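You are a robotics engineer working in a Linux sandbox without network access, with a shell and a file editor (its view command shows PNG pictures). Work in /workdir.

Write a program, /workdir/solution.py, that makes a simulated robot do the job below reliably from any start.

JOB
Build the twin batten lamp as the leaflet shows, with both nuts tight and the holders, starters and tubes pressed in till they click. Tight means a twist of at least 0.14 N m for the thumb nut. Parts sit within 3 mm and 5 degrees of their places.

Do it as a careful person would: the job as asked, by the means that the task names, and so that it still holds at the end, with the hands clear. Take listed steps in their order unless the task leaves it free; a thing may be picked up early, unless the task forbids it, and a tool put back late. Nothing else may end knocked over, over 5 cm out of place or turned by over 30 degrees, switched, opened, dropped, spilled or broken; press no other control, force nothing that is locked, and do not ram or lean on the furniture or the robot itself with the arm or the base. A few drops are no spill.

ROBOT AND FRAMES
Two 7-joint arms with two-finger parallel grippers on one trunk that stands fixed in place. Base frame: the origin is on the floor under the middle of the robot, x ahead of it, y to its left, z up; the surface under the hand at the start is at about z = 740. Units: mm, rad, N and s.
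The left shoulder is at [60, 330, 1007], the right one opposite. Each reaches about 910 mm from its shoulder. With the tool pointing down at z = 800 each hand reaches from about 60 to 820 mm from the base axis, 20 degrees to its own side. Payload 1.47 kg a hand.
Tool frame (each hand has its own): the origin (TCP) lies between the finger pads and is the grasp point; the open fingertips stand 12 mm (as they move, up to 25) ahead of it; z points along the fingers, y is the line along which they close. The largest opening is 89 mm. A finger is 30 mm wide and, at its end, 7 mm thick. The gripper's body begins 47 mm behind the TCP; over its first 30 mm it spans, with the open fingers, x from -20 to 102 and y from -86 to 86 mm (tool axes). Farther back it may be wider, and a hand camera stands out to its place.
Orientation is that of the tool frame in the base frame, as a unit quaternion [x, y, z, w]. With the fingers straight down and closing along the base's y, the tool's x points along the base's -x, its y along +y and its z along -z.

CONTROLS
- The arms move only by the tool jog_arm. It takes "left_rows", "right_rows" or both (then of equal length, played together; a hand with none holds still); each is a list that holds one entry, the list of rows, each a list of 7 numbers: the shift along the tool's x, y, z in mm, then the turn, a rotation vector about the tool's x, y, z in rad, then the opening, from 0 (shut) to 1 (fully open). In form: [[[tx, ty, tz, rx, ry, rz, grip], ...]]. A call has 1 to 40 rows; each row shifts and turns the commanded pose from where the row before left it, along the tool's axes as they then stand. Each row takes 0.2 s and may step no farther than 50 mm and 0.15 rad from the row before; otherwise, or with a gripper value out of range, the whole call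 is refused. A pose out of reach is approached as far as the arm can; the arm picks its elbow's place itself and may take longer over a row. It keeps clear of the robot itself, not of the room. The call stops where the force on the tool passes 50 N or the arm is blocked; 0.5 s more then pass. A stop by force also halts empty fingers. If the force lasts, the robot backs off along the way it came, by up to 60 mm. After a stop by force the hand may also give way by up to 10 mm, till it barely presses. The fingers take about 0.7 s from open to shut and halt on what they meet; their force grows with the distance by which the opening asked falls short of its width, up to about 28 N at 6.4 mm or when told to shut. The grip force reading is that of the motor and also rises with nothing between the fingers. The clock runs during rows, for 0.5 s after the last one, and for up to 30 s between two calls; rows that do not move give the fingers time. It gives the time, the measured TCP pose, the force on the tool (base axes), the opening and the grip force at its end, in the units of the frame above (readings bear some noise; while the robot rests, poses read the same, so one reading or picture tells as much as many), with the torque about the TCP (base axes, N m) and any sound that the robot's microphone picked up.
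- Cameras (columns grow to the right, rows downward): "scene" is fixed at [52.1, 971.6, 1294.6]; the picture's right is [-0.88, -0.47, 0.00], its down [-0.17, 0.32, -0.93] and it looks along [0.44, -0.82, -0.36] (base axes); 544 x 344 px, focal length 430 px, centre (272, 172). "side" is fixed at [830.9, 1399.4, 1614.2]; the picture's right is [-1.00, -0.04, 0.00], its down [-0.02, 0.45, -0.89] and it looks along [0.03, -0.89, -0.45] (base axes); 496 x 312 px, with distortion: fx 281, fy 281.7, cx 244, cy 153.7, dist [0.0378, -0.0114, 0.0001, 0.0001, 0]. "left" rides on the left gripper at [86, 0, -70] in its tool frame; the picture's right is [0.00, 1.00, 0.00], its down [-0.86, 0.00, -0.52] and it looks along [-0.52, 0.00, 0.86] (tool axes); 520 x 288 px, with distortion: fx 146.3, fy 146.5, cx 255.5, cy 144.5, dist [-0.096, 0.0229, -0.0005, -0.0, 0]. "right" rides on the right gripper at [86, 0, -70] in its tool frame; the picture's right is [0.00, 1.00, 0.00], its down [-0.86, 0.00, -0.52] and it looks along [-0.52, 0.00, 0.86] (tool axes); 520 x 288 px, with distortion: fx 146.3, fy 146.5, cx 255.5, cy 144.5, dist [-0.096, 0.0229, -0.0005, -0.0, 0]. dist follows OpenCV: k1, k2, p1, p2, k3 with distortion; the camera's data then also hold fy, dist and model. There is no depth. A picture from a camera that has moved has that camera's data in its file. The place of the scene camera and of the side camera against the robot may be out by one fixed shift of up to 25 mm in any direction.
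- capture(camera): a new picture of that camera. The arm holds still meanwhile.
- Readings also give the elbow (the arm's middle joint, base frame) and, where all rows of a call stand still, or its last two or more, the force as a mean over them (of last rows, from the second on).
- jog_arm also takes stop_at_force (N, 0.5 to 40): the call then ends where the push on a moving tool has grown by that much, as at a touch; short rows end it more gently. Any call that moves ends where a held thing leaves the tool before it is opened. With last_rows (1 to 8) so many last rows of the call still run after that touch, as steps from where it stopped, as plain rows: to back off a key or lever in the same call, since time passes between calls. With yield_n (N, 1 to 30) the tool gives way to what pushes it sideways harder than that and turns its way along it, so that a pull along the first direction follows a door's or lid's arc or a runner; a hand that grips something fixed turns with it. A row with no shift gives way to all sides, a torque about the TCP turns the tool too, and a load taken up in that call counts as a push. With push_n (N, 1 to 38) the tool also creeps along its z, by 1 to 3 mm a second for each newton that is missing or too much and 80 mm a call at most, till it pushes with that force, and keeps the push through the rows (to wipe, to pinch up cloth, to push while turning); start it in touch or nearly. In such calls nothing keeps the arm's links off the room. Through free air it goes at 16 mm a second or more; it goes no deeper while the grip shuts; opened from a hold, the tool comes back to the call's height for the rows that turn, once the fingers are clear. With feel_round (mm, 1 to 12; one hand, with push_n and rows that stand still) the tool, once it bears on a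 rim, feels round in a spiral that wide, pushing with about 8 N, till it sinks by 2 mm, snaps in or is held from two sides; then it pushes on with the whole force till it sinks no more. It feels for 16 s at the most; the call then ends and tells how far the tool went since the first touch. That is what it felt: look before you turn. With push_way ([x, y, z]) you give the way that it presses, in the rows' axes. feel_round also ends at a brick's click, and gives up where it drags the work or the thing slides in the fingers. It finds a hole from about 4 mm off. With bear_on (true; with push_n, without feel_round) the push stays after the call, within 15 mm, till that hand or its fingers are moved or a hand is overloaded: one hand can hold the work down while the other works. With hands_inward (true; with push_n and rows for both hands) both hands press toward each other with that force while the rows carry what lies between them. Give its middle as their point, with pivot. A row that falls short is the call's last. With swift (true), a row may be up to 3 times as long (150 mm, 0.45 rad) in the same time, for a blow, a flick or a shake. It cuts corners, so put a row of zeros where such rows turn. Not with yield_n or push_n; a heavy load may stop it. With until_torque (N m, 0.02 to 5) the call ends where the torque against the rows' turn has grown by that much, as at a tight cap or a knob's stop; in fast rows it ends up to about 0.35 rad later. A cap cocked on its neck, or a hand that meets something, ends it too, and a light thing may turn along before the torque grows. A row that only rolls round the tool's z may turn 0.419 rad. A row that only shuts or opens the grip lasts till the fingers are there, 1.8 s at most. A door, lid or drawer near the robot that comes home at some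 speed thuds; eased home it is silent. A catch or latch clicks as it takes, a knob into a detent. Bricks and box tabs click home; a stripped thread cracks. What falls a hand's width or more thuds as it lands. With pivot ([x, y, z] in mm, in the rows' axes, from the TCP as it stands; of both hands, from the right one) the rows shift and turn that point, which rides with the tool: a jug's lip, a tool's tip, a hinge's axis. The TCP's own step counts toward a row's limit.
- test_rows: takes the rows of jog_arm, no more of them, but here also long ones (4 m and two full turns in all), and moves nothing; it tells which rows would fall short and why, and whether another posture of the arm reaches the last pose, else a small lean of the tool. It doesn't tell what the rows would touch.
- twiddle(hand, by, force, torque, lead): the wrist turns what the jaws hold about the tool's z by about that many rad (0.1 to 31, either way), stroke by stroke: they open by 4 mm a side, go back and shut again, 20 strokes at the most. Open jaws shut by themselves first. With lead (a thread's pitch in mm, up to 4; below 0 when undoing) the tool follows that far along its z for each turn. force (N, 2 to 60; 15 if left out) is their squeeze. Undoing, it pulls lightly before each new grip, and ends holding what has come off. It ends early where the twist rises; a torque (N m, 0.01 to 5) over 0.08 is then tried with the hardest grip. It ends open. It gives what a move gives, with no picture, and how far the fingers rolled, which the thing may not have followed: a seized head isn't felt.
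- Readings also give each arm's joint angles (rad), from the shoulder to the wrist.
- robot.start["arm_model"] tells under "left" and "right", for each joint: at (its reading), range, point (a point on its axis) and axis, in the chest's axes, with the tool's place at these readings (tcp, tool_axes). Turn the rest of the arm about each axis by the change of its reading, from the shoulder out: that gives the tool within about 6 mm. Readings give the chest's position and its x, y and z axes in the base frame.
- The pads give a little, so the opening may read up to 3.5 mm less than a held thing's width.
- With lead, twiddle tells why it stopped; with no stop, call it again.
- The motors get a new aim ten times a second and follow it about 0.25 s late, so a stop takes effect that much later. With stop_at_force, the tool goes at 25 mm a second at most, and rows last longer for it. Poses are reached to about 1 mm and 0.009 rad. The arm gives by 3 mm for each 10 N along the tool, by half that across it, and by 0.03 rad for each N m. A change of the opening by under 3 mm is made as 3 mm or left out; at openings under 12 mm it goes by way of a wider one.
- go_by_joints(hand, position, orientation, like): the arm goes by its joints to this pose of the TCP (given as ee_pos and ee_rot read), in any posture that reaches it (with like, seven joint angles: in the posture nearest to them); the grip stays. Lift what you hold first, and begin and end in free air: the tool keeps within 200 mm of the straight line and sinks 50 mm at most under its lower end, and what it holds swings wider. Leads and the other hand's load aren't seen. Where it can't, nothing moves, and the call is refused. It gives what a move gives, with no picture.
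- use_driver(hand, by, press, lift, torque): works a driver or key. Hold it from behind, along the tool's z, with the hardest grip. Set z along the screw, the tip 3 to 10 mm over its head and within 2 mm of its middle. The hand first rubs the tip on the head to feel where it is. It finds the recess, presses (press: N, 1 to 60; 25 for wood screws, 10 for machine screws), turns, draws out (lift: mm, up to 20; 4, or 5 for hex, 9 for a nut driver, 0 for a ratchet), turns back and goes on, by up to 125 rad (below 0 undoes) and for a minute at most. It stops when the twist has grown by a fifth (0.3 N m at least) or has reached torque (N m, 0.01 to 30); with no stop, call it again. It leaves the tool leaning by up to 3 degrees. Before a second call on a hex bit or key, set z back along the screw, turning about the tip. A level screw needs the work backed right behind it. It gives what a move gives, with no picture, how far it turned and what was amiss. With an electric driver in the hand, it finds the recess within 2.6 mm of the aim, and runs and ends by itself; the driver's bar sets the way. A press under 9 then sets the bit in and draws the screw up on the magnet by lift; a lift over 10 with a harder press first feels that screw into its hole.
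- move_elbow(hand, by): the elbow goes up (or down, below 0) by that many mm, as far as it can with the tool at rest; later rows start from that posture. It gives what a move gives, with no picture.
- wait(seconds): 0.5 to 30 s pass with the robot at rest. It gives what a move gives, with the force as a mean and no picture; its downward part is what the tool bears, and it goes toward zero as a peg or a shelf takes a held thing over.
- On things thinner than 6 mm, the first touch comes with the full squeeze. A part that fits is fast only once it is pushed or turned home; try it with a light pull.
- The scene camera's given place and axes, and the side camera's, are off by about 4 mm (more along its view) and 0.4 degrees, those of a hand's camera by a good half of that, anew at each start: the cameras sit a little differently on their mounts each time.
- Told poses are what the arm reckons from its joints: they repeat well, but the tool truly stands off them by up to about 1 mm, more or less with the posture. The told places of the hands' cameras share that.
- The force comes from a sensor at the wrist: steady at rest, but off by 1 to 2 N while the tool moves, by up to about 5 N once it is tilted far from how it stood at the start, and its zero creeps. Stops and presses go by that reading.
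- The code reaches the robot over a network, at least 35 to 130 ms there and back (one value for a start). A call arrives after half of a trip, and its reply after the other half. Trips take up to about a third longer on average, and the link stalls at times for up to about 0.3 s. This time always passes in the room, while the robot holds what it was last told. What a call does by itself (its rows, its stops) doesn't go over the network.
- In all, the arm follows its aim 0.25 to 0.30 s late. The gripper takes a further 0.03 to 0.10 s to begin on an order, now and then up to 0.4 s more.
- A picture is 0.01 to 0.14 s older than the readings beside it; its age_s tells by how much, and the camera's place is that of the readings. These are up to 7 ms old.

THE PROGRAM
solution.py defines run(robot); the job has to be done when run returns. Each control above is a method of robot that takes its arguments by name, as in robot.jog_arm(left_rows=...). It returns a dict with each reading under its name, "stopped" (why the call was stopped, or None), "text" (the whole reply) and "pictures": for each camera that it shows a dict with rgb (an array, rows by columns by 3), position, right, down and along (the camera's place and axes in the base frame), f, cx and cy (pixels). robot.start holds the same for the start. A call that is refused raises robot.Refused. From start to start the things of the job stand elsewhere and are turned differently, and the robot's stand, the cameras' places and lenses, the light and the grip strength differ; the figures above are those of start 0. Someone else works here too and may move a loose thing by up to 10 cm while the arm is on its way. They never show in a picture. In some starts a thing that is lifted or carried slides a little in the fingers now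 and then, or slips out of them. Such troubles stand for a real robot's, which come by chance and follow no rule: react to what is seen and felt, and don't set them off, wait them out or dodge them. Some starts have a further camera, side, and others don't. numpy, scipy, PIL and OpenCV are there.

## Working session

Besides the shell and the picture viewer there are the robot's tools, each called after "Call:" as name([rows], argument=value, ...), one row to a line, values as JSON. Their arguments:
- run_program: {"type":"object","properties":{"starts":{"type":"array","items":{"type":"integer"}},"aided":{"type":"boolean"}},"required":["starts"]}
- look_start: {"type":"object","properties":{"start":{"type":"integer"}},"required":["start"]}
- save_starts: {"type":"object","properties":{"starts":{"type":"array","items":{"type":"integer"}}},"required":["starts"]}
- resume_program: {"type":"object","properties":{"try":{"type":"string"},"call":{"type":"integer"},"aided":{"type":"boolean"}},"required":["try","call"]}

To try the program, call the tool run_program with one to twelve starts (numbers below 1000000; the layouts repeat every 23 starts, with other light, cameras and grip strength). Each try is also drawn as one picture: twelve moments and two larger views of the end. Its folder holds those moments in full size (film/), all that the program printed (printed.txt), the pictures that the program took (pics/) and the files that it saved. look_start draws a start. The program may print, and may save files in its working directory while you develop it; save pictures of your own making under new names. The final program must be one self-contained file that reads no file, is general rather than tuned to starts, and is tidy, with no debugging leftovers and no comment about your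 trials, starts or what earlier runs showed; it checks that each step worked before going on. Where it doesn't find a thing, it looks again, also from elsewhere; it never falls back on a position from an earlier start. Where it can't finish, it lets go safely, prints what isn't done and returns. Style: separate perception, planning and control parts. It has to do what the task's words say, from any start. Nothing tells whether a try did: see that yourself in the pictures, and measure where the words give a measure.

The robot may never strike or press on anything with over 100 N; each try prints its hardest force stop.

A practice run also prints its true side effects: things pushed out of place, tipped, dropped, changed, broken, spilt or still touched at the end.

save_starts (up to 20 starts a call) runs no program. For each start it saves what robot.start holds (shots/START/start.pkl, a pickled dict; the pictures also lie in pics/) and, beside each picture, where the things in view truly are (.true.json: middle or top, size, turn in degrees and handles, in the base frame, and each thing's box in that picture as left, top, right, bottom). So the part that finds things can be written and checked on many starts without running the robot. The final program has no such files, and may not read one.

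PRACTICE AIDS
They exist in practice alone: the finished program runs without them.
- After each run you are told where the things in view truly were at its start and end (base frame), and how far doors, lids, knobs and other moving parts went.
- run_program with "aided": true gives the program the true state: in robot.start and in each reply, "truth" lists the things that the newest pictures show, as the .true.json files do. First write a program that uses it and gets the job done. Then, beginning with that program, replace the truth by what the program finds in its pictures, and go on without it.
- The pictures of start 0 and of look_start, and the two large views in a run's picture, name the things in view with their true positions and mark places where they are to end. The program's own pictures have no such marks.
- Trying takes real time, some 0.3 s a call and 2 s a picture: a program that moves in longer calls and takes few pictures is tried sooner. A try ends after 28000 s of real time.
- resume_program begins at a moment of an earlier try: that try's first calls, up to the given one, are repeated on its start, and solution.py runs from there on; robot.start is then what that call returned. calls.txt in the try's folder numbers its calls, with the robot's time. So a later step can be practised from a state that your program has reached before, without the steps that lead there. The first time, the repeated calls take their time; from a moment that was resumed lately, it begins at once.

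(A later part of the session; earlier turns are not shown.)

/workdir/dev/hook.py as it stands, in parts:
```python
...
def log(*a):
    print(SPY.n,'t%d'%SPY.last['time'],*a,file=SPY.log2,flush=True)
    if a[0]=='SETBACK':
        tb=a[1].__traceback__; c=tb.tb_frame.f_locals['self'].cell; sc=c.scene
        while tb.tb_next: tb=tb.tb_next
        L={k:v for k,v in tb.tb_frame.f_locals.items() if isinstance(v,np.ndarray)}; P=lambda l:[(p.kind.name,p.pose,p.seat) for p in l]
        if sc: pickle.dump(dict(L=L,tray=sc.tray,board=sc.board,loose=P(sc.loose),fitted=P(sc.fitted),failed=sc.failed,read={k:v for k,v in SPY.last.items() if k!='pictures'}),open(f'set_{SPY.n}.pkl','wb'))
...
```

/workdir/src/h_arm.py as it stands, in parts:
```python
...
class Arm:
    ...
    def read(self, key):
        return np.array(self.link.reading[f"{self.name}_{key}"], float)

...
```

```bash
cd /workdir; for s in 71 74 76 77 80 87; do echo "--- $s"; grep -n -B4 "SETBACK" runs/021_start$s/log.txt | cut -c1-170; done | head -90
```

```text
--- 71
39-160 t405 pre 0.77 [0.07 0.26 0.03]
40-167 t417 gauge 0.76 [-1.67  1.86 -0.13  5.03  2.83 -0.52] None
41-167 t417 room -6.504438136189382
42-173 t430 laid -0.0
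43:175 t432 SETBACK the thumb nut sits badly in the fingers
--
91-360 t857 check 0.58 None
92-365 t864 tube holder near [ 540. -353.  760.] seen with score 0.95 False
93-365 t864 == tube holder left (46.0, 153.0, 0) 24 42 [ 540.86 -352.63  760.35]
94-370 t879 pre 0.82 [ 0.49 -0.51  0.03]
95:375 t886 SETBACK the left hand lost its part
--
98-402 t932 tube holder near [ 480. -377.  752.] seen with score 0.86 False
99-406 t941 tube holder near [ 484. -374.  751.] seen with score 0.82 False
100-406 t941 == tube holder right (46.0, 153.0, 0) 14 32 [ 484.47 -374.29  751.44]
101-409 t950 pre 0.8 [-0.48  0.18 -0.08]
102:415 t959 SETBACK the right arm was stopped: stopped (right hand): the held thing left the tool; the commanded pose is now the measured one
--- 74
89-332 t826 check 0.61 None
90-336 t834 tube holder near [ 557. -133.  761.] seen with score 0.95 False
91-336 t834 == tube holder right None 47 65 [ 557.11 -133.5   760.73]
92-339 t844 pre 0.95 [-0.19 -0.45  0.01]
93:345 t853 SETBACK the right arm was stopped: stopped (right hand): the held thing left the tool; the commanded pose is now the measured one
--
96-370 t894 tube holder near [ 552. -103.  761.] seen with score 0.91 False
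97-376 t907 tube holder near [ 551. -100.  761.] seen with score 0.84 False
98-376 t907 == tube holder left (46.0, 153.0, 0) 24 42 [ 552.52 -100.2   760.29]
99-380 t919 pre 0.77 [-1.46 -2.07  0.05]
100:385 t926 SETBACK the left hand lost its part
--
130-513 t1220 == starter right None 21 39 [ 747.16 -136.96  764.3 ]
131-516 t1254 pre 0.64 [ 0.18  0.4  -0.01]
132-523 t1267 laid -0.0
133-531 t1280 starter near [455. 110. 750.] seen with score 0.00 False
134:531 t1280 SETBACK the starter is not where it was
--- 76
74-279 t708 tube holder near [ 497. -163.  760.] seen with score 0.93 False
75-279 t708 == tube holder left (46.0, 153.0, 0) 24 42 [ 496.29 -163.3   760.56]
76-282 t717 pre 0.34 [ 3.81 -0.24  0.  ]
77-283 t719 blocked [ 0.58 -0.58 -1.46]
78:286 t723 SETBACK the fingers missed the tube holder
--
94-363 t862 check 0.66 None
95-369 t872 tube holder near [ 588. -208.  761.] seen with score 0.97 False
96-369 t872 == tube holder right None 47 65 [ 588.6  -208.76  761.26]
97-372 t884 pre 0.97 [ 0.27  0.35 -0.01]
98:378 t892 SETBACK the right arm was stopped: stopped (right hand): the held thing left the tool; the commanded pose is now the measured one
--
100-398 t918 tube holder near [ 583. -186.  761.] seen with score 0.95 False
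101-402 t929 tube holder near [ 583. -186.  761.] seen with score 0.95 False
102-402 t929 == tube holder right None 47 65 [ 583.14 -186.22  761.38]
103-405 t940 pre 0.96 [ 0.67  0.15 -0.03]
104:412 t950 SETBACK the right arm was stopped: stopped (right hand): the held thing left the tool; the commanded pose is now the measured one
--
137-542 t1200 check 0.73 None
138-549 t1241 starter near [ 719. -202.  765.] seen with score 0.61 False
139-549 t1241 == starter right None 21 39 [ 719.65 -199.94  764.93]
140-552 t1275 pre 0.54 [ 0.01 -0.16 -0.02]
141:558 t1283 SETBACK the right arm was stopped: stopped (right hand): the held thing left the tool; the commanded pose is now the measured one
--- 77
21-109 t191 check 0.84 None
22-113 t198 thumb nut near [633. 463. 763.] seen with score 0.79 False
23-113 t198 == thumb nut left (0, 54.0, 3.0) 22 40 [633.54 462.79 763.35]
24-116 t206 pre 0.78 [0.36 0.4  0.02]
25:123 t217 SETBACK the left arm was stopped: stopped (left hand): the held thing left the tool; the commanded pose is now the measured one
--
77-302 t773 check 0.63 None
78-308 t785 tube holder near [429.  91. 757.] seen with score 0.80 False
79-308 t785 == tube holder right None 24 42 [426.32  89.98 755.93]
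80-311 t797 pre 0.76 [2.82 0.25 0.11]
81:318 t809 SETBACK the right hand lost its part
--- 80
23-118 t200 check 0.7 None
24-122 t207 thumb nut near [558. 171. 763.] seen with score 0.76 False
25-122 t207 == thumb nut left (0, 54.0, 3.0) 22 40 [556.57 167.62 763.3 ]
26-125 t214 pre 0.75 [-0.87 -0.1   0.01]
27:131 t224 SETBACK the left arm was stopped: stopped (left hand): the held thing left the tool; the commanded pose is now the measured one
--- 87
130-492 t1234 check 0.66 None
131-496 t1242 light tube near [719.  10. 768.] seen with score 0.83 False
132-496 t1242 == light tube left (-46.0, 0, 27) 16 34 [718.96   9.84 768.54]
133-499 t1249 pre 0.86 [-0.42 -0.07 -0.04]
134:504 t1256 SETBACK the left hand lost its part
```

```bash
cd /workdir && grep -n -B3 "left the tool" runs/021_start7[1467]/spy.txt | cut -c1-260 | head -60
```

```text
runs/021_start71/spy.txt-370-370 capture left
runs/021_start71/spy.txt-371-371 jog_ l 882.3 rt1441 [526.9, -334.3, 784.2] F [0.9, 0.5, 1.0] w 41.5 {'stop_at_force': 6} 
runs/021_start71/spy.txt-372-372 jog_ l 883.2 rt1443 [527.2, -333.9, 784.0] F [1.4, 0.4, 1.4] w 24.0  
runs/021_start71/spy.txt:373:373 jog_ l 884.5 rt1445 [527.2, -333.8, 833.3] F [1.5, 0.6, 1.5] w 0.0  ['stopped in row 3 (left hand): the held thing left the tool; the commanded pose is now the measured one']
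--
runs/021_start71/spy.txt-410-410 jog_ r 953.1 rt1543 [471.3, -362.8, 772.9] F [0.1, 0.2, 0.3] w 32.4 {'stop_at_force': 6} 
runs/021_start71/spy.txt-411-411 jog_ r 954.3 rt1544 [471.2, -362.7, 772.8] F [-0.1, 0.3, 0.2] w 13.9  
runs/021_start71/spy.txt-412-412 jog_ r 955.5 rt1546 [471.5, -362.1, 822.9] F [0.3, 0.8, 0.4] w 13.9  
runs/021_start71/spy.txt:413:413 go_b r 957.4 rt1549 [553.5, -323.2, 914.9] F [-1.0, 3.9, 0.8] w 0.0 {'dq': 1.4, 'q': [-0.969, -0.133, 1.03, 2.45, -0.754, 0.363, -1.168]} ['stopped (right hand): the held thing left the tool; the commanded pose is now the measu
--
runs/021_start74/spy.txt-340-340 jog_ r 847.3 rt1409 [549.2, -130.2, 781.6] F [-0.4, -0.2, -0.2] w 64.8 {'stop_at_force': 6} 
runs/021_start74/spy.txt-341-341 jog_ r 848.9 rt1412 [549.2, -130.2, 781.9] F [-0.4, -0.3, -0.2] w 46.8  
runs/021_start74/spy.txt-342-342 jog_ r 850.1 rt1415 [549.6, -129.9, 832.4] F [-0.1, -0.3, -0.2] w 46.8  
runs/021_start74/spy.txt:343:343 go_b r 851.5 rt1416 [531.7, -56.5, 825.6] F [-2.7, 4.4, -0.8] w 0.0 {'dq': 0.62, 'q': [0.241, 0.445, 0.305, 1.899, -0.161, 0.833, -1.977]} ['stopped (right hand): the held thing left the tool; the commanded pose is now the meas
--
runs/021_start74/spy.txt-380-380 capture left
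runs/021_start74/spy.txt-381-381 jog_ l 921.9 rt1517 [549.3, -83.5, 785.5] F [-0.3, -0.7, 0.2] w 42.4 {'stop_at_force': 6} 
runs/021_start74/spy.txt-382-382 jog_ l 923.2 rt1519 [549.3, -83.8, 785.9] F [-0.3, -0.9, 0.8] w 24.0  
runs/021_start74/spy.txt:383:383 jog_ l 924.7 rt1522 [549.4, -84.1, 835.9] F [0.0, -0.7, -0.1] w 0.0  ['stopped in row 3 (left hand): the held thing left the tool; the commanded pose is now the measured one']
--
runs/021_start76/spy.txt-373-373 jog_ r 887.0 rt1468 [583.8, -209.5, 781.8] F [0.1, -0.2, -0.4] w 64.8 {'stop_at_force': 6} 
runs/021_start76/spy.txt-374-374 jog_ r 888.5 rt1471 [583.7, -209.6, 781.9] F [0.2, -0.2, -0.2] w 46.8  
runs/021_start76/spy.txt-375-375 jog_ r 889.6 rt1473 [584.0, -209.4, 832.6] F [0.4, -0.4, -0.1] w 46.8  
runs/021_start76/spy.txt:376:376 go_b r 891.0 rt1475 [567.8, -171.6, 846.6] F [0.1, 2.7, 0.6] w 0.0 {'dq': 0.65, 'q': [0.288, 0.347, 0.01, 1.958, 0.01, 0.833, -0.049]} ['stopped (right hand): the held thing left the tool; the commanded pose is now the measured
--
runs/021_start76/spy.txt-407-407 jog_ r 944.2 rt1567 [587.9, -186.5, 782.6] F [0.3, -0.4, 0.0] w 46.8  
runs/021_start76/spy.txt-408-408 jog_ r 945.4 rt1569 [588.1, -186.3, 833.3] F [0.6, -0.1, -0.1] w 46.8  
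runs/021_start76/spy.txt-409-409 go_b r 947.3 rt1572 [512.0, -87.1, 883.3] F [0.2, -0.5, -0.2] w 46.8 {'dq': 0.04, 'q': [0.319, 0.244, 0.185, 1.988, -0.058, 0.922, -0.597]} 
runs/021_start76/spy.txt:410:410 go_b r 948.8 rt1574 [480.4, -33.5, 856.1] F [-1.9, 1.5, -2.1] w 0.0 {'dq': 1.05, 'q': [0.396, 0.295, 0.232, 2.007, -0.098, 0.862, -1.108]} ['stopped (right hand): the held thing left the tool; the commanded pose is now the meas
--
runs/021_start76/spy.txt-553-553 jog_ r 1277.5 rt2517 [726.2, -205.8, 785.9] F [-0.5, -0.3, -0.1] w 38.8 {'stop_at_force': 6} 
runs/021_start76/spy.txt-554-554 jog_ r 1278.6 rt2519 [726.1, -205.9, 786.2] F [-0.6, -0.2, 0.2] w 21.1  
runs/021_start76/spy.txt-555-555 jog_ r 1279.6 rt2520 [726.3, -206.5, 835.7] F [-0.7, -0.4, -0.7] w 21.1  
runs/021_start76/spy.txt:556:556 go_b r 1281.2 rt2523 [676.7, -139.3, 866.1] F [-0.3, 2.6, 2.4] w 0.0 {'dq': 0.46, 'q': [0.211, 0.637, 0.059, 1.466, 0.131, 0.969, -0.037]} ['stopped (right hand): the held thing left the tool; the commanded pose is now the meas
--
runs/021_start77/spy.txt-118-118 jog_ l 210.0 rt396 [647.8, 471.8, 785.6] F [-0.5, 0.1, -0.3] w 20.3  
runs/021_start77/spy.txt-119-119 jog_ l 211.1 rt397 [647.9, 471.2, 835.1] F [-0.4, 0.0, -1.0] w 20.3  
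runs/021_start77/spy.txt-120-120 go_b l 213.2 rt401 [595.4, 368.4, 845.7] F [0.4, -0.2, -1.3] w 20.3 {'dq': 0.03, 'q': [-0.445, 0.634, 0.197, 1.581, 0.442, 1.326, -0.902]} 
runs/021_start77/spy.txt:121:121 go_b l 215.4 rt404 [586.6, 280.3, 851.4] F [0.3, -0.4, -2.0] w 0.0 {'dq': 0.28, 'q': [-0.667, 0.614, 0.494, 1.831, 0.724, 1.164, -2.026]} ['stopped (left hand): the held thing left the tool; the commanded pose is now the measur
--
runs/021_start77/spy.txt-313-313 jog_ r 801.5 rt1271 [410.9, 89.0, 774.5] F [0.6, -1.0, 0.9] w 24.1  
runs/021_start77/spy.txt-314-314 jog_ r 802.8 rt1273 [410.7, 89.1, 823.8] F [1.3, -0.8, 0.2] w 24.1  
runs/021_start77/spy.txt-315-315 go_b r 806.5 rt1279 [363.3, 110.3, 816.8] F [1.3, -0.5, 0.7] w 24.1 {'dq': 0.01, 'q': [0.639, 0.445, 0.346, 1.934, -0.159, 0.817, 1.065]} 
runs/021_start77/spy.txt:316:316 jog_ r 808.0 rt1281 [363.7, 109.4, 794.9] F [1.3, -0.4, 0.7] w 0.0 {'stop_at_force': 4.0} ['stopped in row 5 (right hand): the held thing left the tool; the commanded pose is now the measured one']
```

```bash
cd /workdir && python3 - <<'E'
import glob,re,collections
tot=collections.Counter(); drop=collections.Counter(); where=collections.defaultdict(list)
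for d in sorted(glob.glob('runs/01[5-9]_start*')+glob.glob('runs/02*_start*')):
    try: L=open(d+'/log.txt').read().splitlines()
    except: continue
    cur=None;n=0
    for l in L:
        m=re.search(r'== (\w+ ?\w*) (left|right) (None|\(.*?\)) (\d+) (\d+)',l)
        if m:
            n+=1
            w=int(m.group(4)); cur=(m.group(1), 'end' if w>40 else w); tot[cur]+=1
        if 'SETBACK' in l and ('lost its' in l or 'left the tool' in l or 'slipped' in l):
            drop[cur]+=1; where[d[5:]].append((n,cur))
for k in tot: print(k,tot[k],drop[k])
for k,v in where.items(): print(k,v)
E
```

```text
('lamp driver', 36) 80 1
('thumb nut', 22) 153 3
('tube holder', 24) 274 7
('starter', 21) 237 2
('light tube', 16) 114 3
('tube holder', 'end') 68 3
('tube holder', 14) 28 1
016_start3 [(4, ('tube holder', 24))]
017_start7 [(7, ('tube holder', 24))]
018_start34 [(3, ('thumb nut', 22))]
019_start47 [(8, ('tube holder', 24)), (11, ('starter', 21)), (19, ('light tube', 16))]
019_start55 [(14, ('light tube', 16))]
020_start58 [(8, ('tube holder', 24))]
020_start61 [(1, ('lamp driver', 36))]
021_start71 [(8, ('tube holder', 24)), (9, ('tube holder', 14))]
021_start74 [(8, ('tube holder', 'end')), (9, ('tube holder', 24))]
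021_start76 [(9, ('tube holder', 'end')), (10, ('tube holder', 'end')), (14, ('starter', 21))]
021_start77 [(2, ('thumb nut', 22)), (7, ('tube holder', 24))]
021_start80 [(2, ('thumb nut', 22))]
021_start87 [(14, ('light tube', 16))]
```

```bash
cd /workdir && python3 - <<'E'
import glob,re,collections,numpy as np
def vec(s): return np.array([float(x) for x in s.split()])
ds=[]
for d in sorted(glob.glob('runs/01[5-9]_start*')+glob.glob('runs/02*_start*')):
    try: L=open(d+'/log.txt').read().splitlines()
    except: continue
    for i,l in enumerate(L):
        if re.search(r'== starter \w+ None',l):
            j=next((j for j in range(i+1,min(i+5,len(L))) if ' laid ' in L[j]),None)
            if j is None: continue
            m=re.search(r'starter near \[(.*?)\] seen with score ([\d.]+)',L[j+1])
            if not m: continue
            k=next((k for k in range(j+1,len(L)) if '== starter' in L[k]),None)
            p=vec(re.search(r'\[([^\[]*?)\]$',L[k]).group(1))
            dd=np.linalg.norm((p-vec(m.group(1)))[:2]); ds.append(dd)
            if dd>6:
                print(d,dd.round(1))
                for x in L[j:k+1]: print('    ',x[:120])
print(len(ds),np.percentile(ds,[50,90,95]))
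E
grep -n -B6 -A6 "SETBACK" runs/021_start70/log.txt | cut -c1-150
```

```text
runs/016_start5 72.8
     433 t1000 laid 1.5
     441 t1012 starter near [455. 110. 751.] seen with score 0.00
     441 t1012 SETBACK the starter is not where it was
     461 t1042 light tube near [822. 107. 762.] seen with score 0.84
     465 t1050 starter near [405.  56. 751.] seen with score 0.85
     472 t1061 starter near [ 747. -136.  765.] seen with score 0.83
     478 t1073 starter near [405.  57. 751.] seen with score 0.77
     478 t1073 == starter right (0, -112.0, 0) 21 39 [404.93  57.22 750.41]
runs/019_start47 6.1
     479 t1076 laid 0.3
     487 t1088 starter near [405.  10. 751.] seen with score 0.53 False
     487 t1088 == starter right (0, -112.0, 0) 21 39 [406.36  15.98 750.37]
runs/021_start74 76.9
     523 t1267 laid -0.0
     531 t1280 starter near [455. 110. 750.] seen with score 0.00 False
     531 t1280 SETBACK the starter is not where it was
     547 t1306 follow 0.82 [ 0.32  0.21 -0.09]
     551 t1313 light tube near [822. 107. 762.] seen with score 0.85 False
     555 t1320 starter near [384. 140. 750.] seen with score 0.72 False
     559 t1330 starter near [384. 141. 750.] seen with score 0.73 False
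     559 t1330 == starter left (0, -112.0, 0) 21 39 [384.42 140.58 750.32]
89 [1.36488095 2.40704124 3.0578816 ]
122-418 t995 starter near [ 707. -312.  764.] seen with score 0.74 False
123-418 t995 == starter right (0, 112.0, 0) 21 39 [ 706.83 -312.83  764.54]
124-422 t1006 pre 0.51 [ 0.03  0.07 -0.01]
125-428 t1015 gauge 0.75 [ 0.34 -0.29  0.15 -0.43  0.01  6.28] None
126-428 t1015 room -0.505190121309953
127-434 t1028 laid 1.8
128:436 t1031 SETBACK the starter sits badly in the fingers
129-450 t1051 follow 0.87 [ 0.15 -0.99 -0.26]
130-455 t1061 starter near [ 712. -315.  764.] seen with score 0.67 False
131-459 t1095 starter near [ 677. -371.  764.] seen with score 0.73 False
132-459 t1095 == starter right None 21 39 [ 677.18 -371.31  764.49]
133-462 t1129 pre 0.47 [-0.28  0.04 -0.02]
134-469 t1143 laid 0.2
--
140-495 t1192 touch [-0.02 -7.    0.  ] [ 0.05 -7.46  8.03]
141-498 t1198 touch [0. 0. 0.] [ 0.34 -0.18  1.41]
142-503 t1204 force [20.4   3.98  7.75]
143-504 t1205 pressed True [ 0.46 -0.17  0.3 ]
144-512 t1216 check 0.72 None
145-519 t1257 starter near [ 710. -313.  764.] seen with score 0.00 False
146:519 t1257 SETBACK the starter is not where it was
147-533 t1277 follow 0.84 [ 0.26 -1.05 -0.12]
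148-538 t1285 starter near [ 784. -345.  764.] seen with score 0.78 False
149-542 t1294 starter near [ 781. -343.  765.] seen with score 0.74 False
150-542 t1294 == starter right (0, 112.0, 0) 21 39 [ 780.87 -342.96  764.6 ]
151-546 t1303 pre 0.59 [ 0.03  0.04 -0.04]
152-552 t1315 gauge 0.81 [-0.11 -0.11  0.09  0.11 -0.22 -1.17] None
```

```bash
cd /workdir && sh dev/final.sh && python3 dev/lint.py; wc -l solution.py; cat dev/final.sh; grep -n -i "log(\|tag(\|dev_\|worst\|truth\|open(\|pickle" solution.py | head; cat src/d1_vision.py src/e_kinematics.py
```

```text
unused ['__doc__'] []
1994 solution.py
cd /workdir; cat src/*.py | grep -vE '^\s*(log|tag|dev_cal)\(|^\s*worst = ' > ${1:-solution.py}
552:        r, g, b = np.log(self.rgb / self.camera.white + 4).transpose(2, 0, 1)


# ======================================================================================
# Perception: pictures, and fitting known shapes to their edges
# ======================================================================================

EDGE_BLOOM = 0.15    # px by which blur pushes an edge toward its darker side
CONTRASTS = np.float32([[0.2, 0.2, 0.2], [0.7, 0.7, -1.4]]).T    # from red, green and blue to lightness and warmth


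def ramp(value, at_zero, at_one):
    return np.clip((value - at_zero) / (at_one - at_zero), 0, 1)


def patches(image, strong, weak):
    """A mask of the convex hulls of all regions that are weak throughout and strong somewhere."""
    regions = ndimage.binary_propagation(image > strong, np.ones((3, 3)), image > weak)
    mask = np.zeros(image.shape, np.uint8)
    for contour in cv2.findContours(np.uint8(regions), cv2.RETR_EXTERNAL, cv2.CHAIN_APPROX_SIMPLE)[0]:
        cv2.fillConvexPoly(mask, cv2.convexHull(contour), 1)
    return mask


class Camera:
    """A hand camera: its place on the tool, its lens data and its colour cast."""

    def __init__(self, picture, tool):
        told = pose(picture["position"], axes_from(picture["along"], np.array(picture["down"])))
        self.mount = inverse(tool) @ told
        self.focal = np.array([picture["f"], picture.get("fy", picture["f"])])
        self.centre = np.array([picture["cx"], picture["cy"]]) - 0.5
        self.distortion = np.array(picture.get("dist", np.zeros(5)), float)
        self.white = np.ones(3)

    def pixels(self, points):
        """Picture places of points that are given in the camera's frame."""
        x, y = (points[:, :2] / np.maximum(points[:, 2:], 1.0)).T
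        k1, k2, p1, p2, k3 = self.distortion
        r2 = np.minimum(x * x + y * y, 6.0)
        gain = 1 + r2 * (k1 + r2 * (k2 + r2 * k3)) + np.clip(2 * (p1 * y + p2 * x), -0.05, 0.05)
        return np.c_[x * gain + p2 * r2, y * gain + p1 * r2] * self.focal + self.centre


class View:
    """One picture of a hand camera, with the tool's pose at that moment."""

    def __init__(self, rgb, camera, tool, opening):
        self.rgb, self.camera, self.tool, self.opening = np.float32(rgb), camera, tool, opening
        self.hand = hand_solids(opening)
        r, g, b = self.rgb.transpose(2, 0, 1)
        self.tones = {"pale": np.minimum(r, b), "green": g - (r + b) / 2,
                      "brass": (r + g) / 2 - b, "blue": b - (r + g) / 2}

    @property
    def eye(self):
        return self.tool @ self.camera.mount

    def pixels(self, points):
        return self.camera.pixels(apply(inverse(self.eye), points))

    def likeness(self, colour, on_tray=False):
        """How much each pixel looks like a part of that colour, from 0 to 1.

        On the white tray a pale part is told by less: its blue case, its tint or its shading.
        """
        r, g, b = np.log(self.rgb / self.camera.white + 4).transpose(2, 0, 1)
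        if colour == "green":
            return ramp(g - b, 0.17, 0.3) * ramp(g - r, 0.15, 0.35)
        if colour == "brass":
            return ramp(2 * g - r - b, 0.17, 0.3) * ramp(r - b, 0.25, 0.45)
        pale = ramp(r - b, 0.32, 0.2) * ramp(r - b, -0.18, -0.09) * ramp(g - r, 0.16, 0.06) * ramp(g, 3.9, 4.3)
        pale = np.maximum(pale, ramp(self.tones["pale"], 225, 240))    # highlights lose their colour
        if not on_tray:
            return np.maximum(pale, ramp(b - g, -0.02, 0.08) * ramp(b, 3.7, 4.2)) if colour == "blue" else pale
        if colour == "blue":
            return patches(b - np.maximum(r, g), 0.25, 0.07)
        if colour == "cream":
            return ramp(r - b, 0.04, 0.09) * ramp(r - b, 0.4, 0.3) * ramp(g - r, 0.16, 0.06)
        return pale * ramp(g - ndimage.grey_opening(ndimage.gaussian_filter(g, 0.7), 17), 0.02, 0.08)

    def shows(self, points, covers=()):
        """Which points are in the picture, and hidden by neither the hand nor the covers."""
        pixels = self.pixels(points)
        seen = ((pixels > 2) & (pixels < np.array(self.rgb.shape[1::-1]) - 3)).all(axis=1)
        for solids, place in [(self.hand, self.tool), *covers]:
            back = inverse(place)
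            seen[seen] = first_entry(solids, apply(back, self.eye[:3, 3]), apply(back, points[seen])) > 1
        return seen


def sample(image, pixels):
    pixels = np.float32(pixels)
    return cv2.remap(np.float32(image), pixels[..., 0], pixels[..., 1], cv2.INTER_CUBIC,
                     borderMode=cv2.BORDER_REPLICATE)


def find_edges(view, shape, place, reach, covers=(), any_contrast=False):
    """Matches the shape's outline with picture edges up to reach px away.

    A part stands out by its tone; against a ground of its own colour, any contrast has to do.
    Gives the model points, their matches, the outline's normals and the matches' weights.
    """
    eye = apply(inverse(place), view.eye[:3, 3])
    points, away, tones = shape.outline(eye, None if any_contrast else place[2, :3])
    seen = np.all([view.shows(apply(place, points + d * away), covers) for d in (-1, 1)], axis=0)
    points, away, tones = points[seen], away[seen], tones[seen]
    pixels = view.pixels(apply(place, points))
    along = view.pixels(apply(place, points + 0.1 * np.cross(away, unit(points - eye)))) - pixels
    normals = unit(np.c_[along[:, 1], -along[:, 0]])
    normals *= np.sign(dot(normals, view.pixels(apply(place, points + 0.1 * away)) - pixels))[:, None]
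    steps = np.arange(-reach - 1, reach + 1.01, 0.25)
    slope = np.zeros((len(points), len(steps)))
    for tone in set(tones):
        line = pixels[tones == tone, None] + normals[tones == tone, None] * steps[:, None]
        profiles = sample(view.rgb @ CONTRASTS if any_contrast else view.tones[tone], line)
        fall = -4 * ndimage.gaussian_filter1d(profiles, 2.4, axis=1, order=1, mode="nearest")
        slope[tones == tone] = np.linalg.norm(fall, axis=-1) if any_contrast else fall
    inner = slope[:, 1:-1]
    peaks = inner * ((inner >= slope[:, 2:]) & (inner > slope[:, :-2]))
    rows, best = np.arange(len(points)), np.argmax(peaks * np.exp(-0.5 * (steps[1:-1] / reach) ** 2), axis=1)
    before, at, after = (slope[rows, best + k] for k in range(3))
    offset = steps[best + 1] + 0.125 * np.clip((before - after) / (before - 2 * at + after - 1e-9), -2, 2)
    offset -= EDGE_BLOOM * (tones == "pale") * (not any_contrast)
    return points, pixels + normals * offset[:, None], normals, np.clip((peaks[rows, best] - 2) / 8, 0, 1)


def solve(misfit, weights, x, spread, reach):
    """One robust Gauss-Newton step; x is drawn toward zero according to its spread."""
    residual = misfit(x)
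    slopes = np.array([(misfit(x + 1e-4 * e) - residual) / 1e-4 for e in np.eye(len(x))]).T
    prior, step = np.diag(1 / np.square(spread)), np.zeros(len(x))
    for scale in (0.8, 0.6, 0.45, 0.35, 0.3):
        w = weights / (1 + ((residual + slopes @ step) / (scale * reach)) ** 2) ** 2
        step = -np.linalg.solve(slopes.T @ (w[:, None] * slopes) + prior, slopes.T @ (w * residual) + prior @ x)
    return x + step


def fit(shape, views, guess, spread, reaches=(6, 4, 3, 2, 2), covers=(), any_contrast=False, about=pose()):
    """Refines a pose; spread tells how far it may be out, in a frame (about) that rides on it.

    Gives the pose and the share of its outline that the pictures bear out.
    """
    x = np.zeros(6)

    def place(x):
        return guess @ about @ twist(x) @ inverse(about)

    def misfit(x):
        at = place(x)
        return np.concatenate([dot(view.pixels(apply(at, points)) - found, normals)
                               for view, (points, found, normals, _) in zip(views, matches)])

    for reach in reaches:
        matches = [find_edges(view, shape, place(x), reach, covers, any_contrast) for view in views]
        weights = np.concatenate([match[3] for match in matches])
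        x = solve(misfit, weights, x, spread, reach)
    return place(x), np.sum(weights * np.exp(-(misfit(x) / 0.9) ** 2)) / max(len(weights), 20)


def calibrate(camera, views, tray):
    """Sets a camera's mount, lens and cast from several views of the tray; gives the tray's pose."""
    mount, focal, centre = camera.mount, camera.focal, camera.centre
    spread = [20, 20, 20, 1e-5, 1e-5, 0.2] + [2, 2, 2, 0.004, 0.004, 0.004] + [0.002, 0.4, 0.4]
    x = np.zeros(len(spread))

    def place(x):
        camera.mount = mount @ twist(x[6:12])
        camera.focal, camera.centre = focal * (1 + x[12]), centre + x[13:]
        return tray @ twist(x[:6])

    def misfit(x):
        at = place(x)
        return np.concatenate([dot(view.pixels(apply(at, points)) - found, normals)
                               for view, (points, found, normals, _) in zip(views, matches)])

    for reach in (6, 4, 2, 2):
        matches = [find_edges(view, TRAY, place(x), reach) for view in views]
        x = solve(misfit, np.concatenate([match[3] for match in matches]), x, spread, reach)
    top = apply(place(x), patch((-50, 50), (-140, 140), (0, 0))[::7])
    white = np.median(np.vstack([sample(v.rgb, v.pixels(top)[None])[0, v.shows(top)] for v in views]), axis=0)
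    camera.white = white / white.mean()
    return place(x)


# ======================================================================================
# Planning: arm kinematics
# ======================================================================================


class Kinematics:
    """One arm, from the robot's own model: a ball shoulder, an elbow and an offset wrist."""

    def __init__(self, model, chest):
        self.range = np.array(model["range"], float)
        self.points = apply(chest, model["point"])
        self.axes = unit(np.array(model["axis"]) @ chest[:3, :3].T)
        tool_axes = np.array(model["tool_axes"], float)
        self.tool = chest @ pose(model["tcp"], axes_from(tool_axes[2], tool_axes[1]))
        links = self.links(-np.array(model["at"]))
        self.points = np.array([apply(t, p) for t, p in zip(links, self.points)])
        self.axes = np.array([t[:3, :3] @ a for t, a in zip(links, self.axes)])
        self.tool = links[6] @ self.tool
        self.shoulder, self.elbow, self.wrist = self.points[[0, 3, 4]]

    def links(self, joints):
        """How each link is displaced at these joint angles (one set, or a stack)."""
        total, out = np.eye(4), []
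        for i in range(7):
            step = np.zeros(joints.shape[:-1] + (4, 4))
            step[..., :3, :3] = turn(self.axes[i], joints[..., i])
            step[..., :3, 3] = self.points[i] - step[..., :3, :3] @ self.points[i]
            step[..., 3, 3] = 1
            total = total @ step
            out.append(total)
        return out

    def forward(self, joints):
        return self.links(joints)[6] @ self.tool

    def balls(self, joints):
        """Centres and radii of balls that cover the arm from the elbow to the flange."""
        links = self.links(joints)
        bend = self.wrist + self.axes[4] * dot(self.elbow - self.wrist, self.axes[4])
        flange = self.points[6]
        knuckle = flange + self.axes[6] * dot(self.wrist - flange, self.axes[6])
        cover = [(2, self.elbow, 90), (3, bend, 80), (3, (2 * bend + self.wrist) / 3, 60),
                 (3, (bend + 2 * self.wrist) / 3, 65), (3, self.wrist, 70),
                 (5, knuckle, 55), (5, (knuckle + flange) / 2, 45)]
        centres = [links[i][..., :3, :3] @ p + links[i][..., :3, 3] for i, p, _ in cover]
        return np.stack(centres, axis=-2), np.array([r for _, _, r in cover], float)

    def postures(self, target, margin=0.12):
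        """All joint sets, finely sampled, that put the tool at the target."""
        a, moved = self.axes, target @ inverse(self.tool)
        q7 = np.tile(np.arange(self.range[6, 0] + margin, self.range[6, 1] - margin, 0.025), 2)
        branch = np.repeat([1.0, -1.0], len(q7) // 2)
        back = turn(a[6], -q7)
        reach = apply(moved, back @ (self.wrist - self.points[6]) + self.points[6]) - self.shoulder
        axis6 = back @ a[5] @ moved[:3, :3].T
        upper, fore = self.elbow - self.shoulder, self.wrist - self.elbow
        bend = (dot(reach, reach) - upper @ upper - fore @ fore) / (
            2 * np.linalg.norm(upper) * np.linalg.norm(fore))
        q4 = angle_about(a[3], fore, upper) + np.arccos(np.clip(bend, -1, 1))
        elbow = turn(a[3], q4)
        line0, axis5_0, line = unit(upper + elbow @ fore), elbow @ a[4], unit(reach)
        along, skew = dot(axis5_0, line0), dot(axis6, line)
        swivel = -along * skew / np.sqrt(np.maximum((1 - along ** 2) * (1 - skew ** 2), 1e-12))
        ok = (np.abs(bend) < 0.975) & (np.abs(swivel) < 1)
        q4, q7, branch, elbow, line0, axis5_0, line, axis6, swivel = (
            v[ok] for v in (q4, q7, branch, elbow, line0, axis5_0, line, axis6, swivel))
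        frame = axes_from(line, axis6)
        across = (swivel[:, None] * frame[..., 1]
                  + (branch * np.sqrt(1 - swivel ** 2))[:, None] * frame[..., 0])
        ball = axes_from(line, across) @ axes_from(line0, axis5_0).transpose(0, 2, 1)
        axis3, axis5 = ball @ a[2], ball @ elbow @ a[4]
        q2 = -angle_between(axis3, a[2])
        q1 = angle_about(a[0], turn(a[1], q2) @ a[2], axis3)
        q3 = angle_about(axis3, turn(a[0], q1) @ a[1], ball @ a[1])
        q5 = angle_about(axis5, ball @ elbow @ a[5], axis6)
        q6 = angle_about(axis6, axis5 * np.sign(a[4] @ a[6]), moved[:3, :3] @ a[6])
        joints = np.stack([q1, q2, q3, q4, q5, q6, q7], axis=-1)
        flipped = joints * [1, -1, 1, 1, 1, 1, 1] - np.sign(joints) * [np.pi, 0, np.pi, 0, 0, 0, 0]
        joints = np.vstack([joints, flipped])
        inside = (joints > self.range[:, 0] + margin) & (joints < self.range[:, 1] - margin)
        return joints[inside.all(axis=1)]

    def nudged(self, joints, by):
        """Joint angles nearby that shift the tool by about that much."""
        here = inverse(self.forward(joints))
        scale = np.array([1, 1, 1, 200, 200, 200])
        slopes = np.array([untwist(here @ t) * scale for t in self.forward(joints + 1e-3 * np.eye(7))]).T / 1e-3
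        wish = np.r_[here[:3, :3] @ by, 0, 0, 0]
        step = slopes.T @ np.linalg.solve(slopes @ slopes.T + 900 * np.eye(6), wish)
        return np.clip(joints + step, self.range[:, 0] + 0.1, self.range[:, 1] - 0.1)
```

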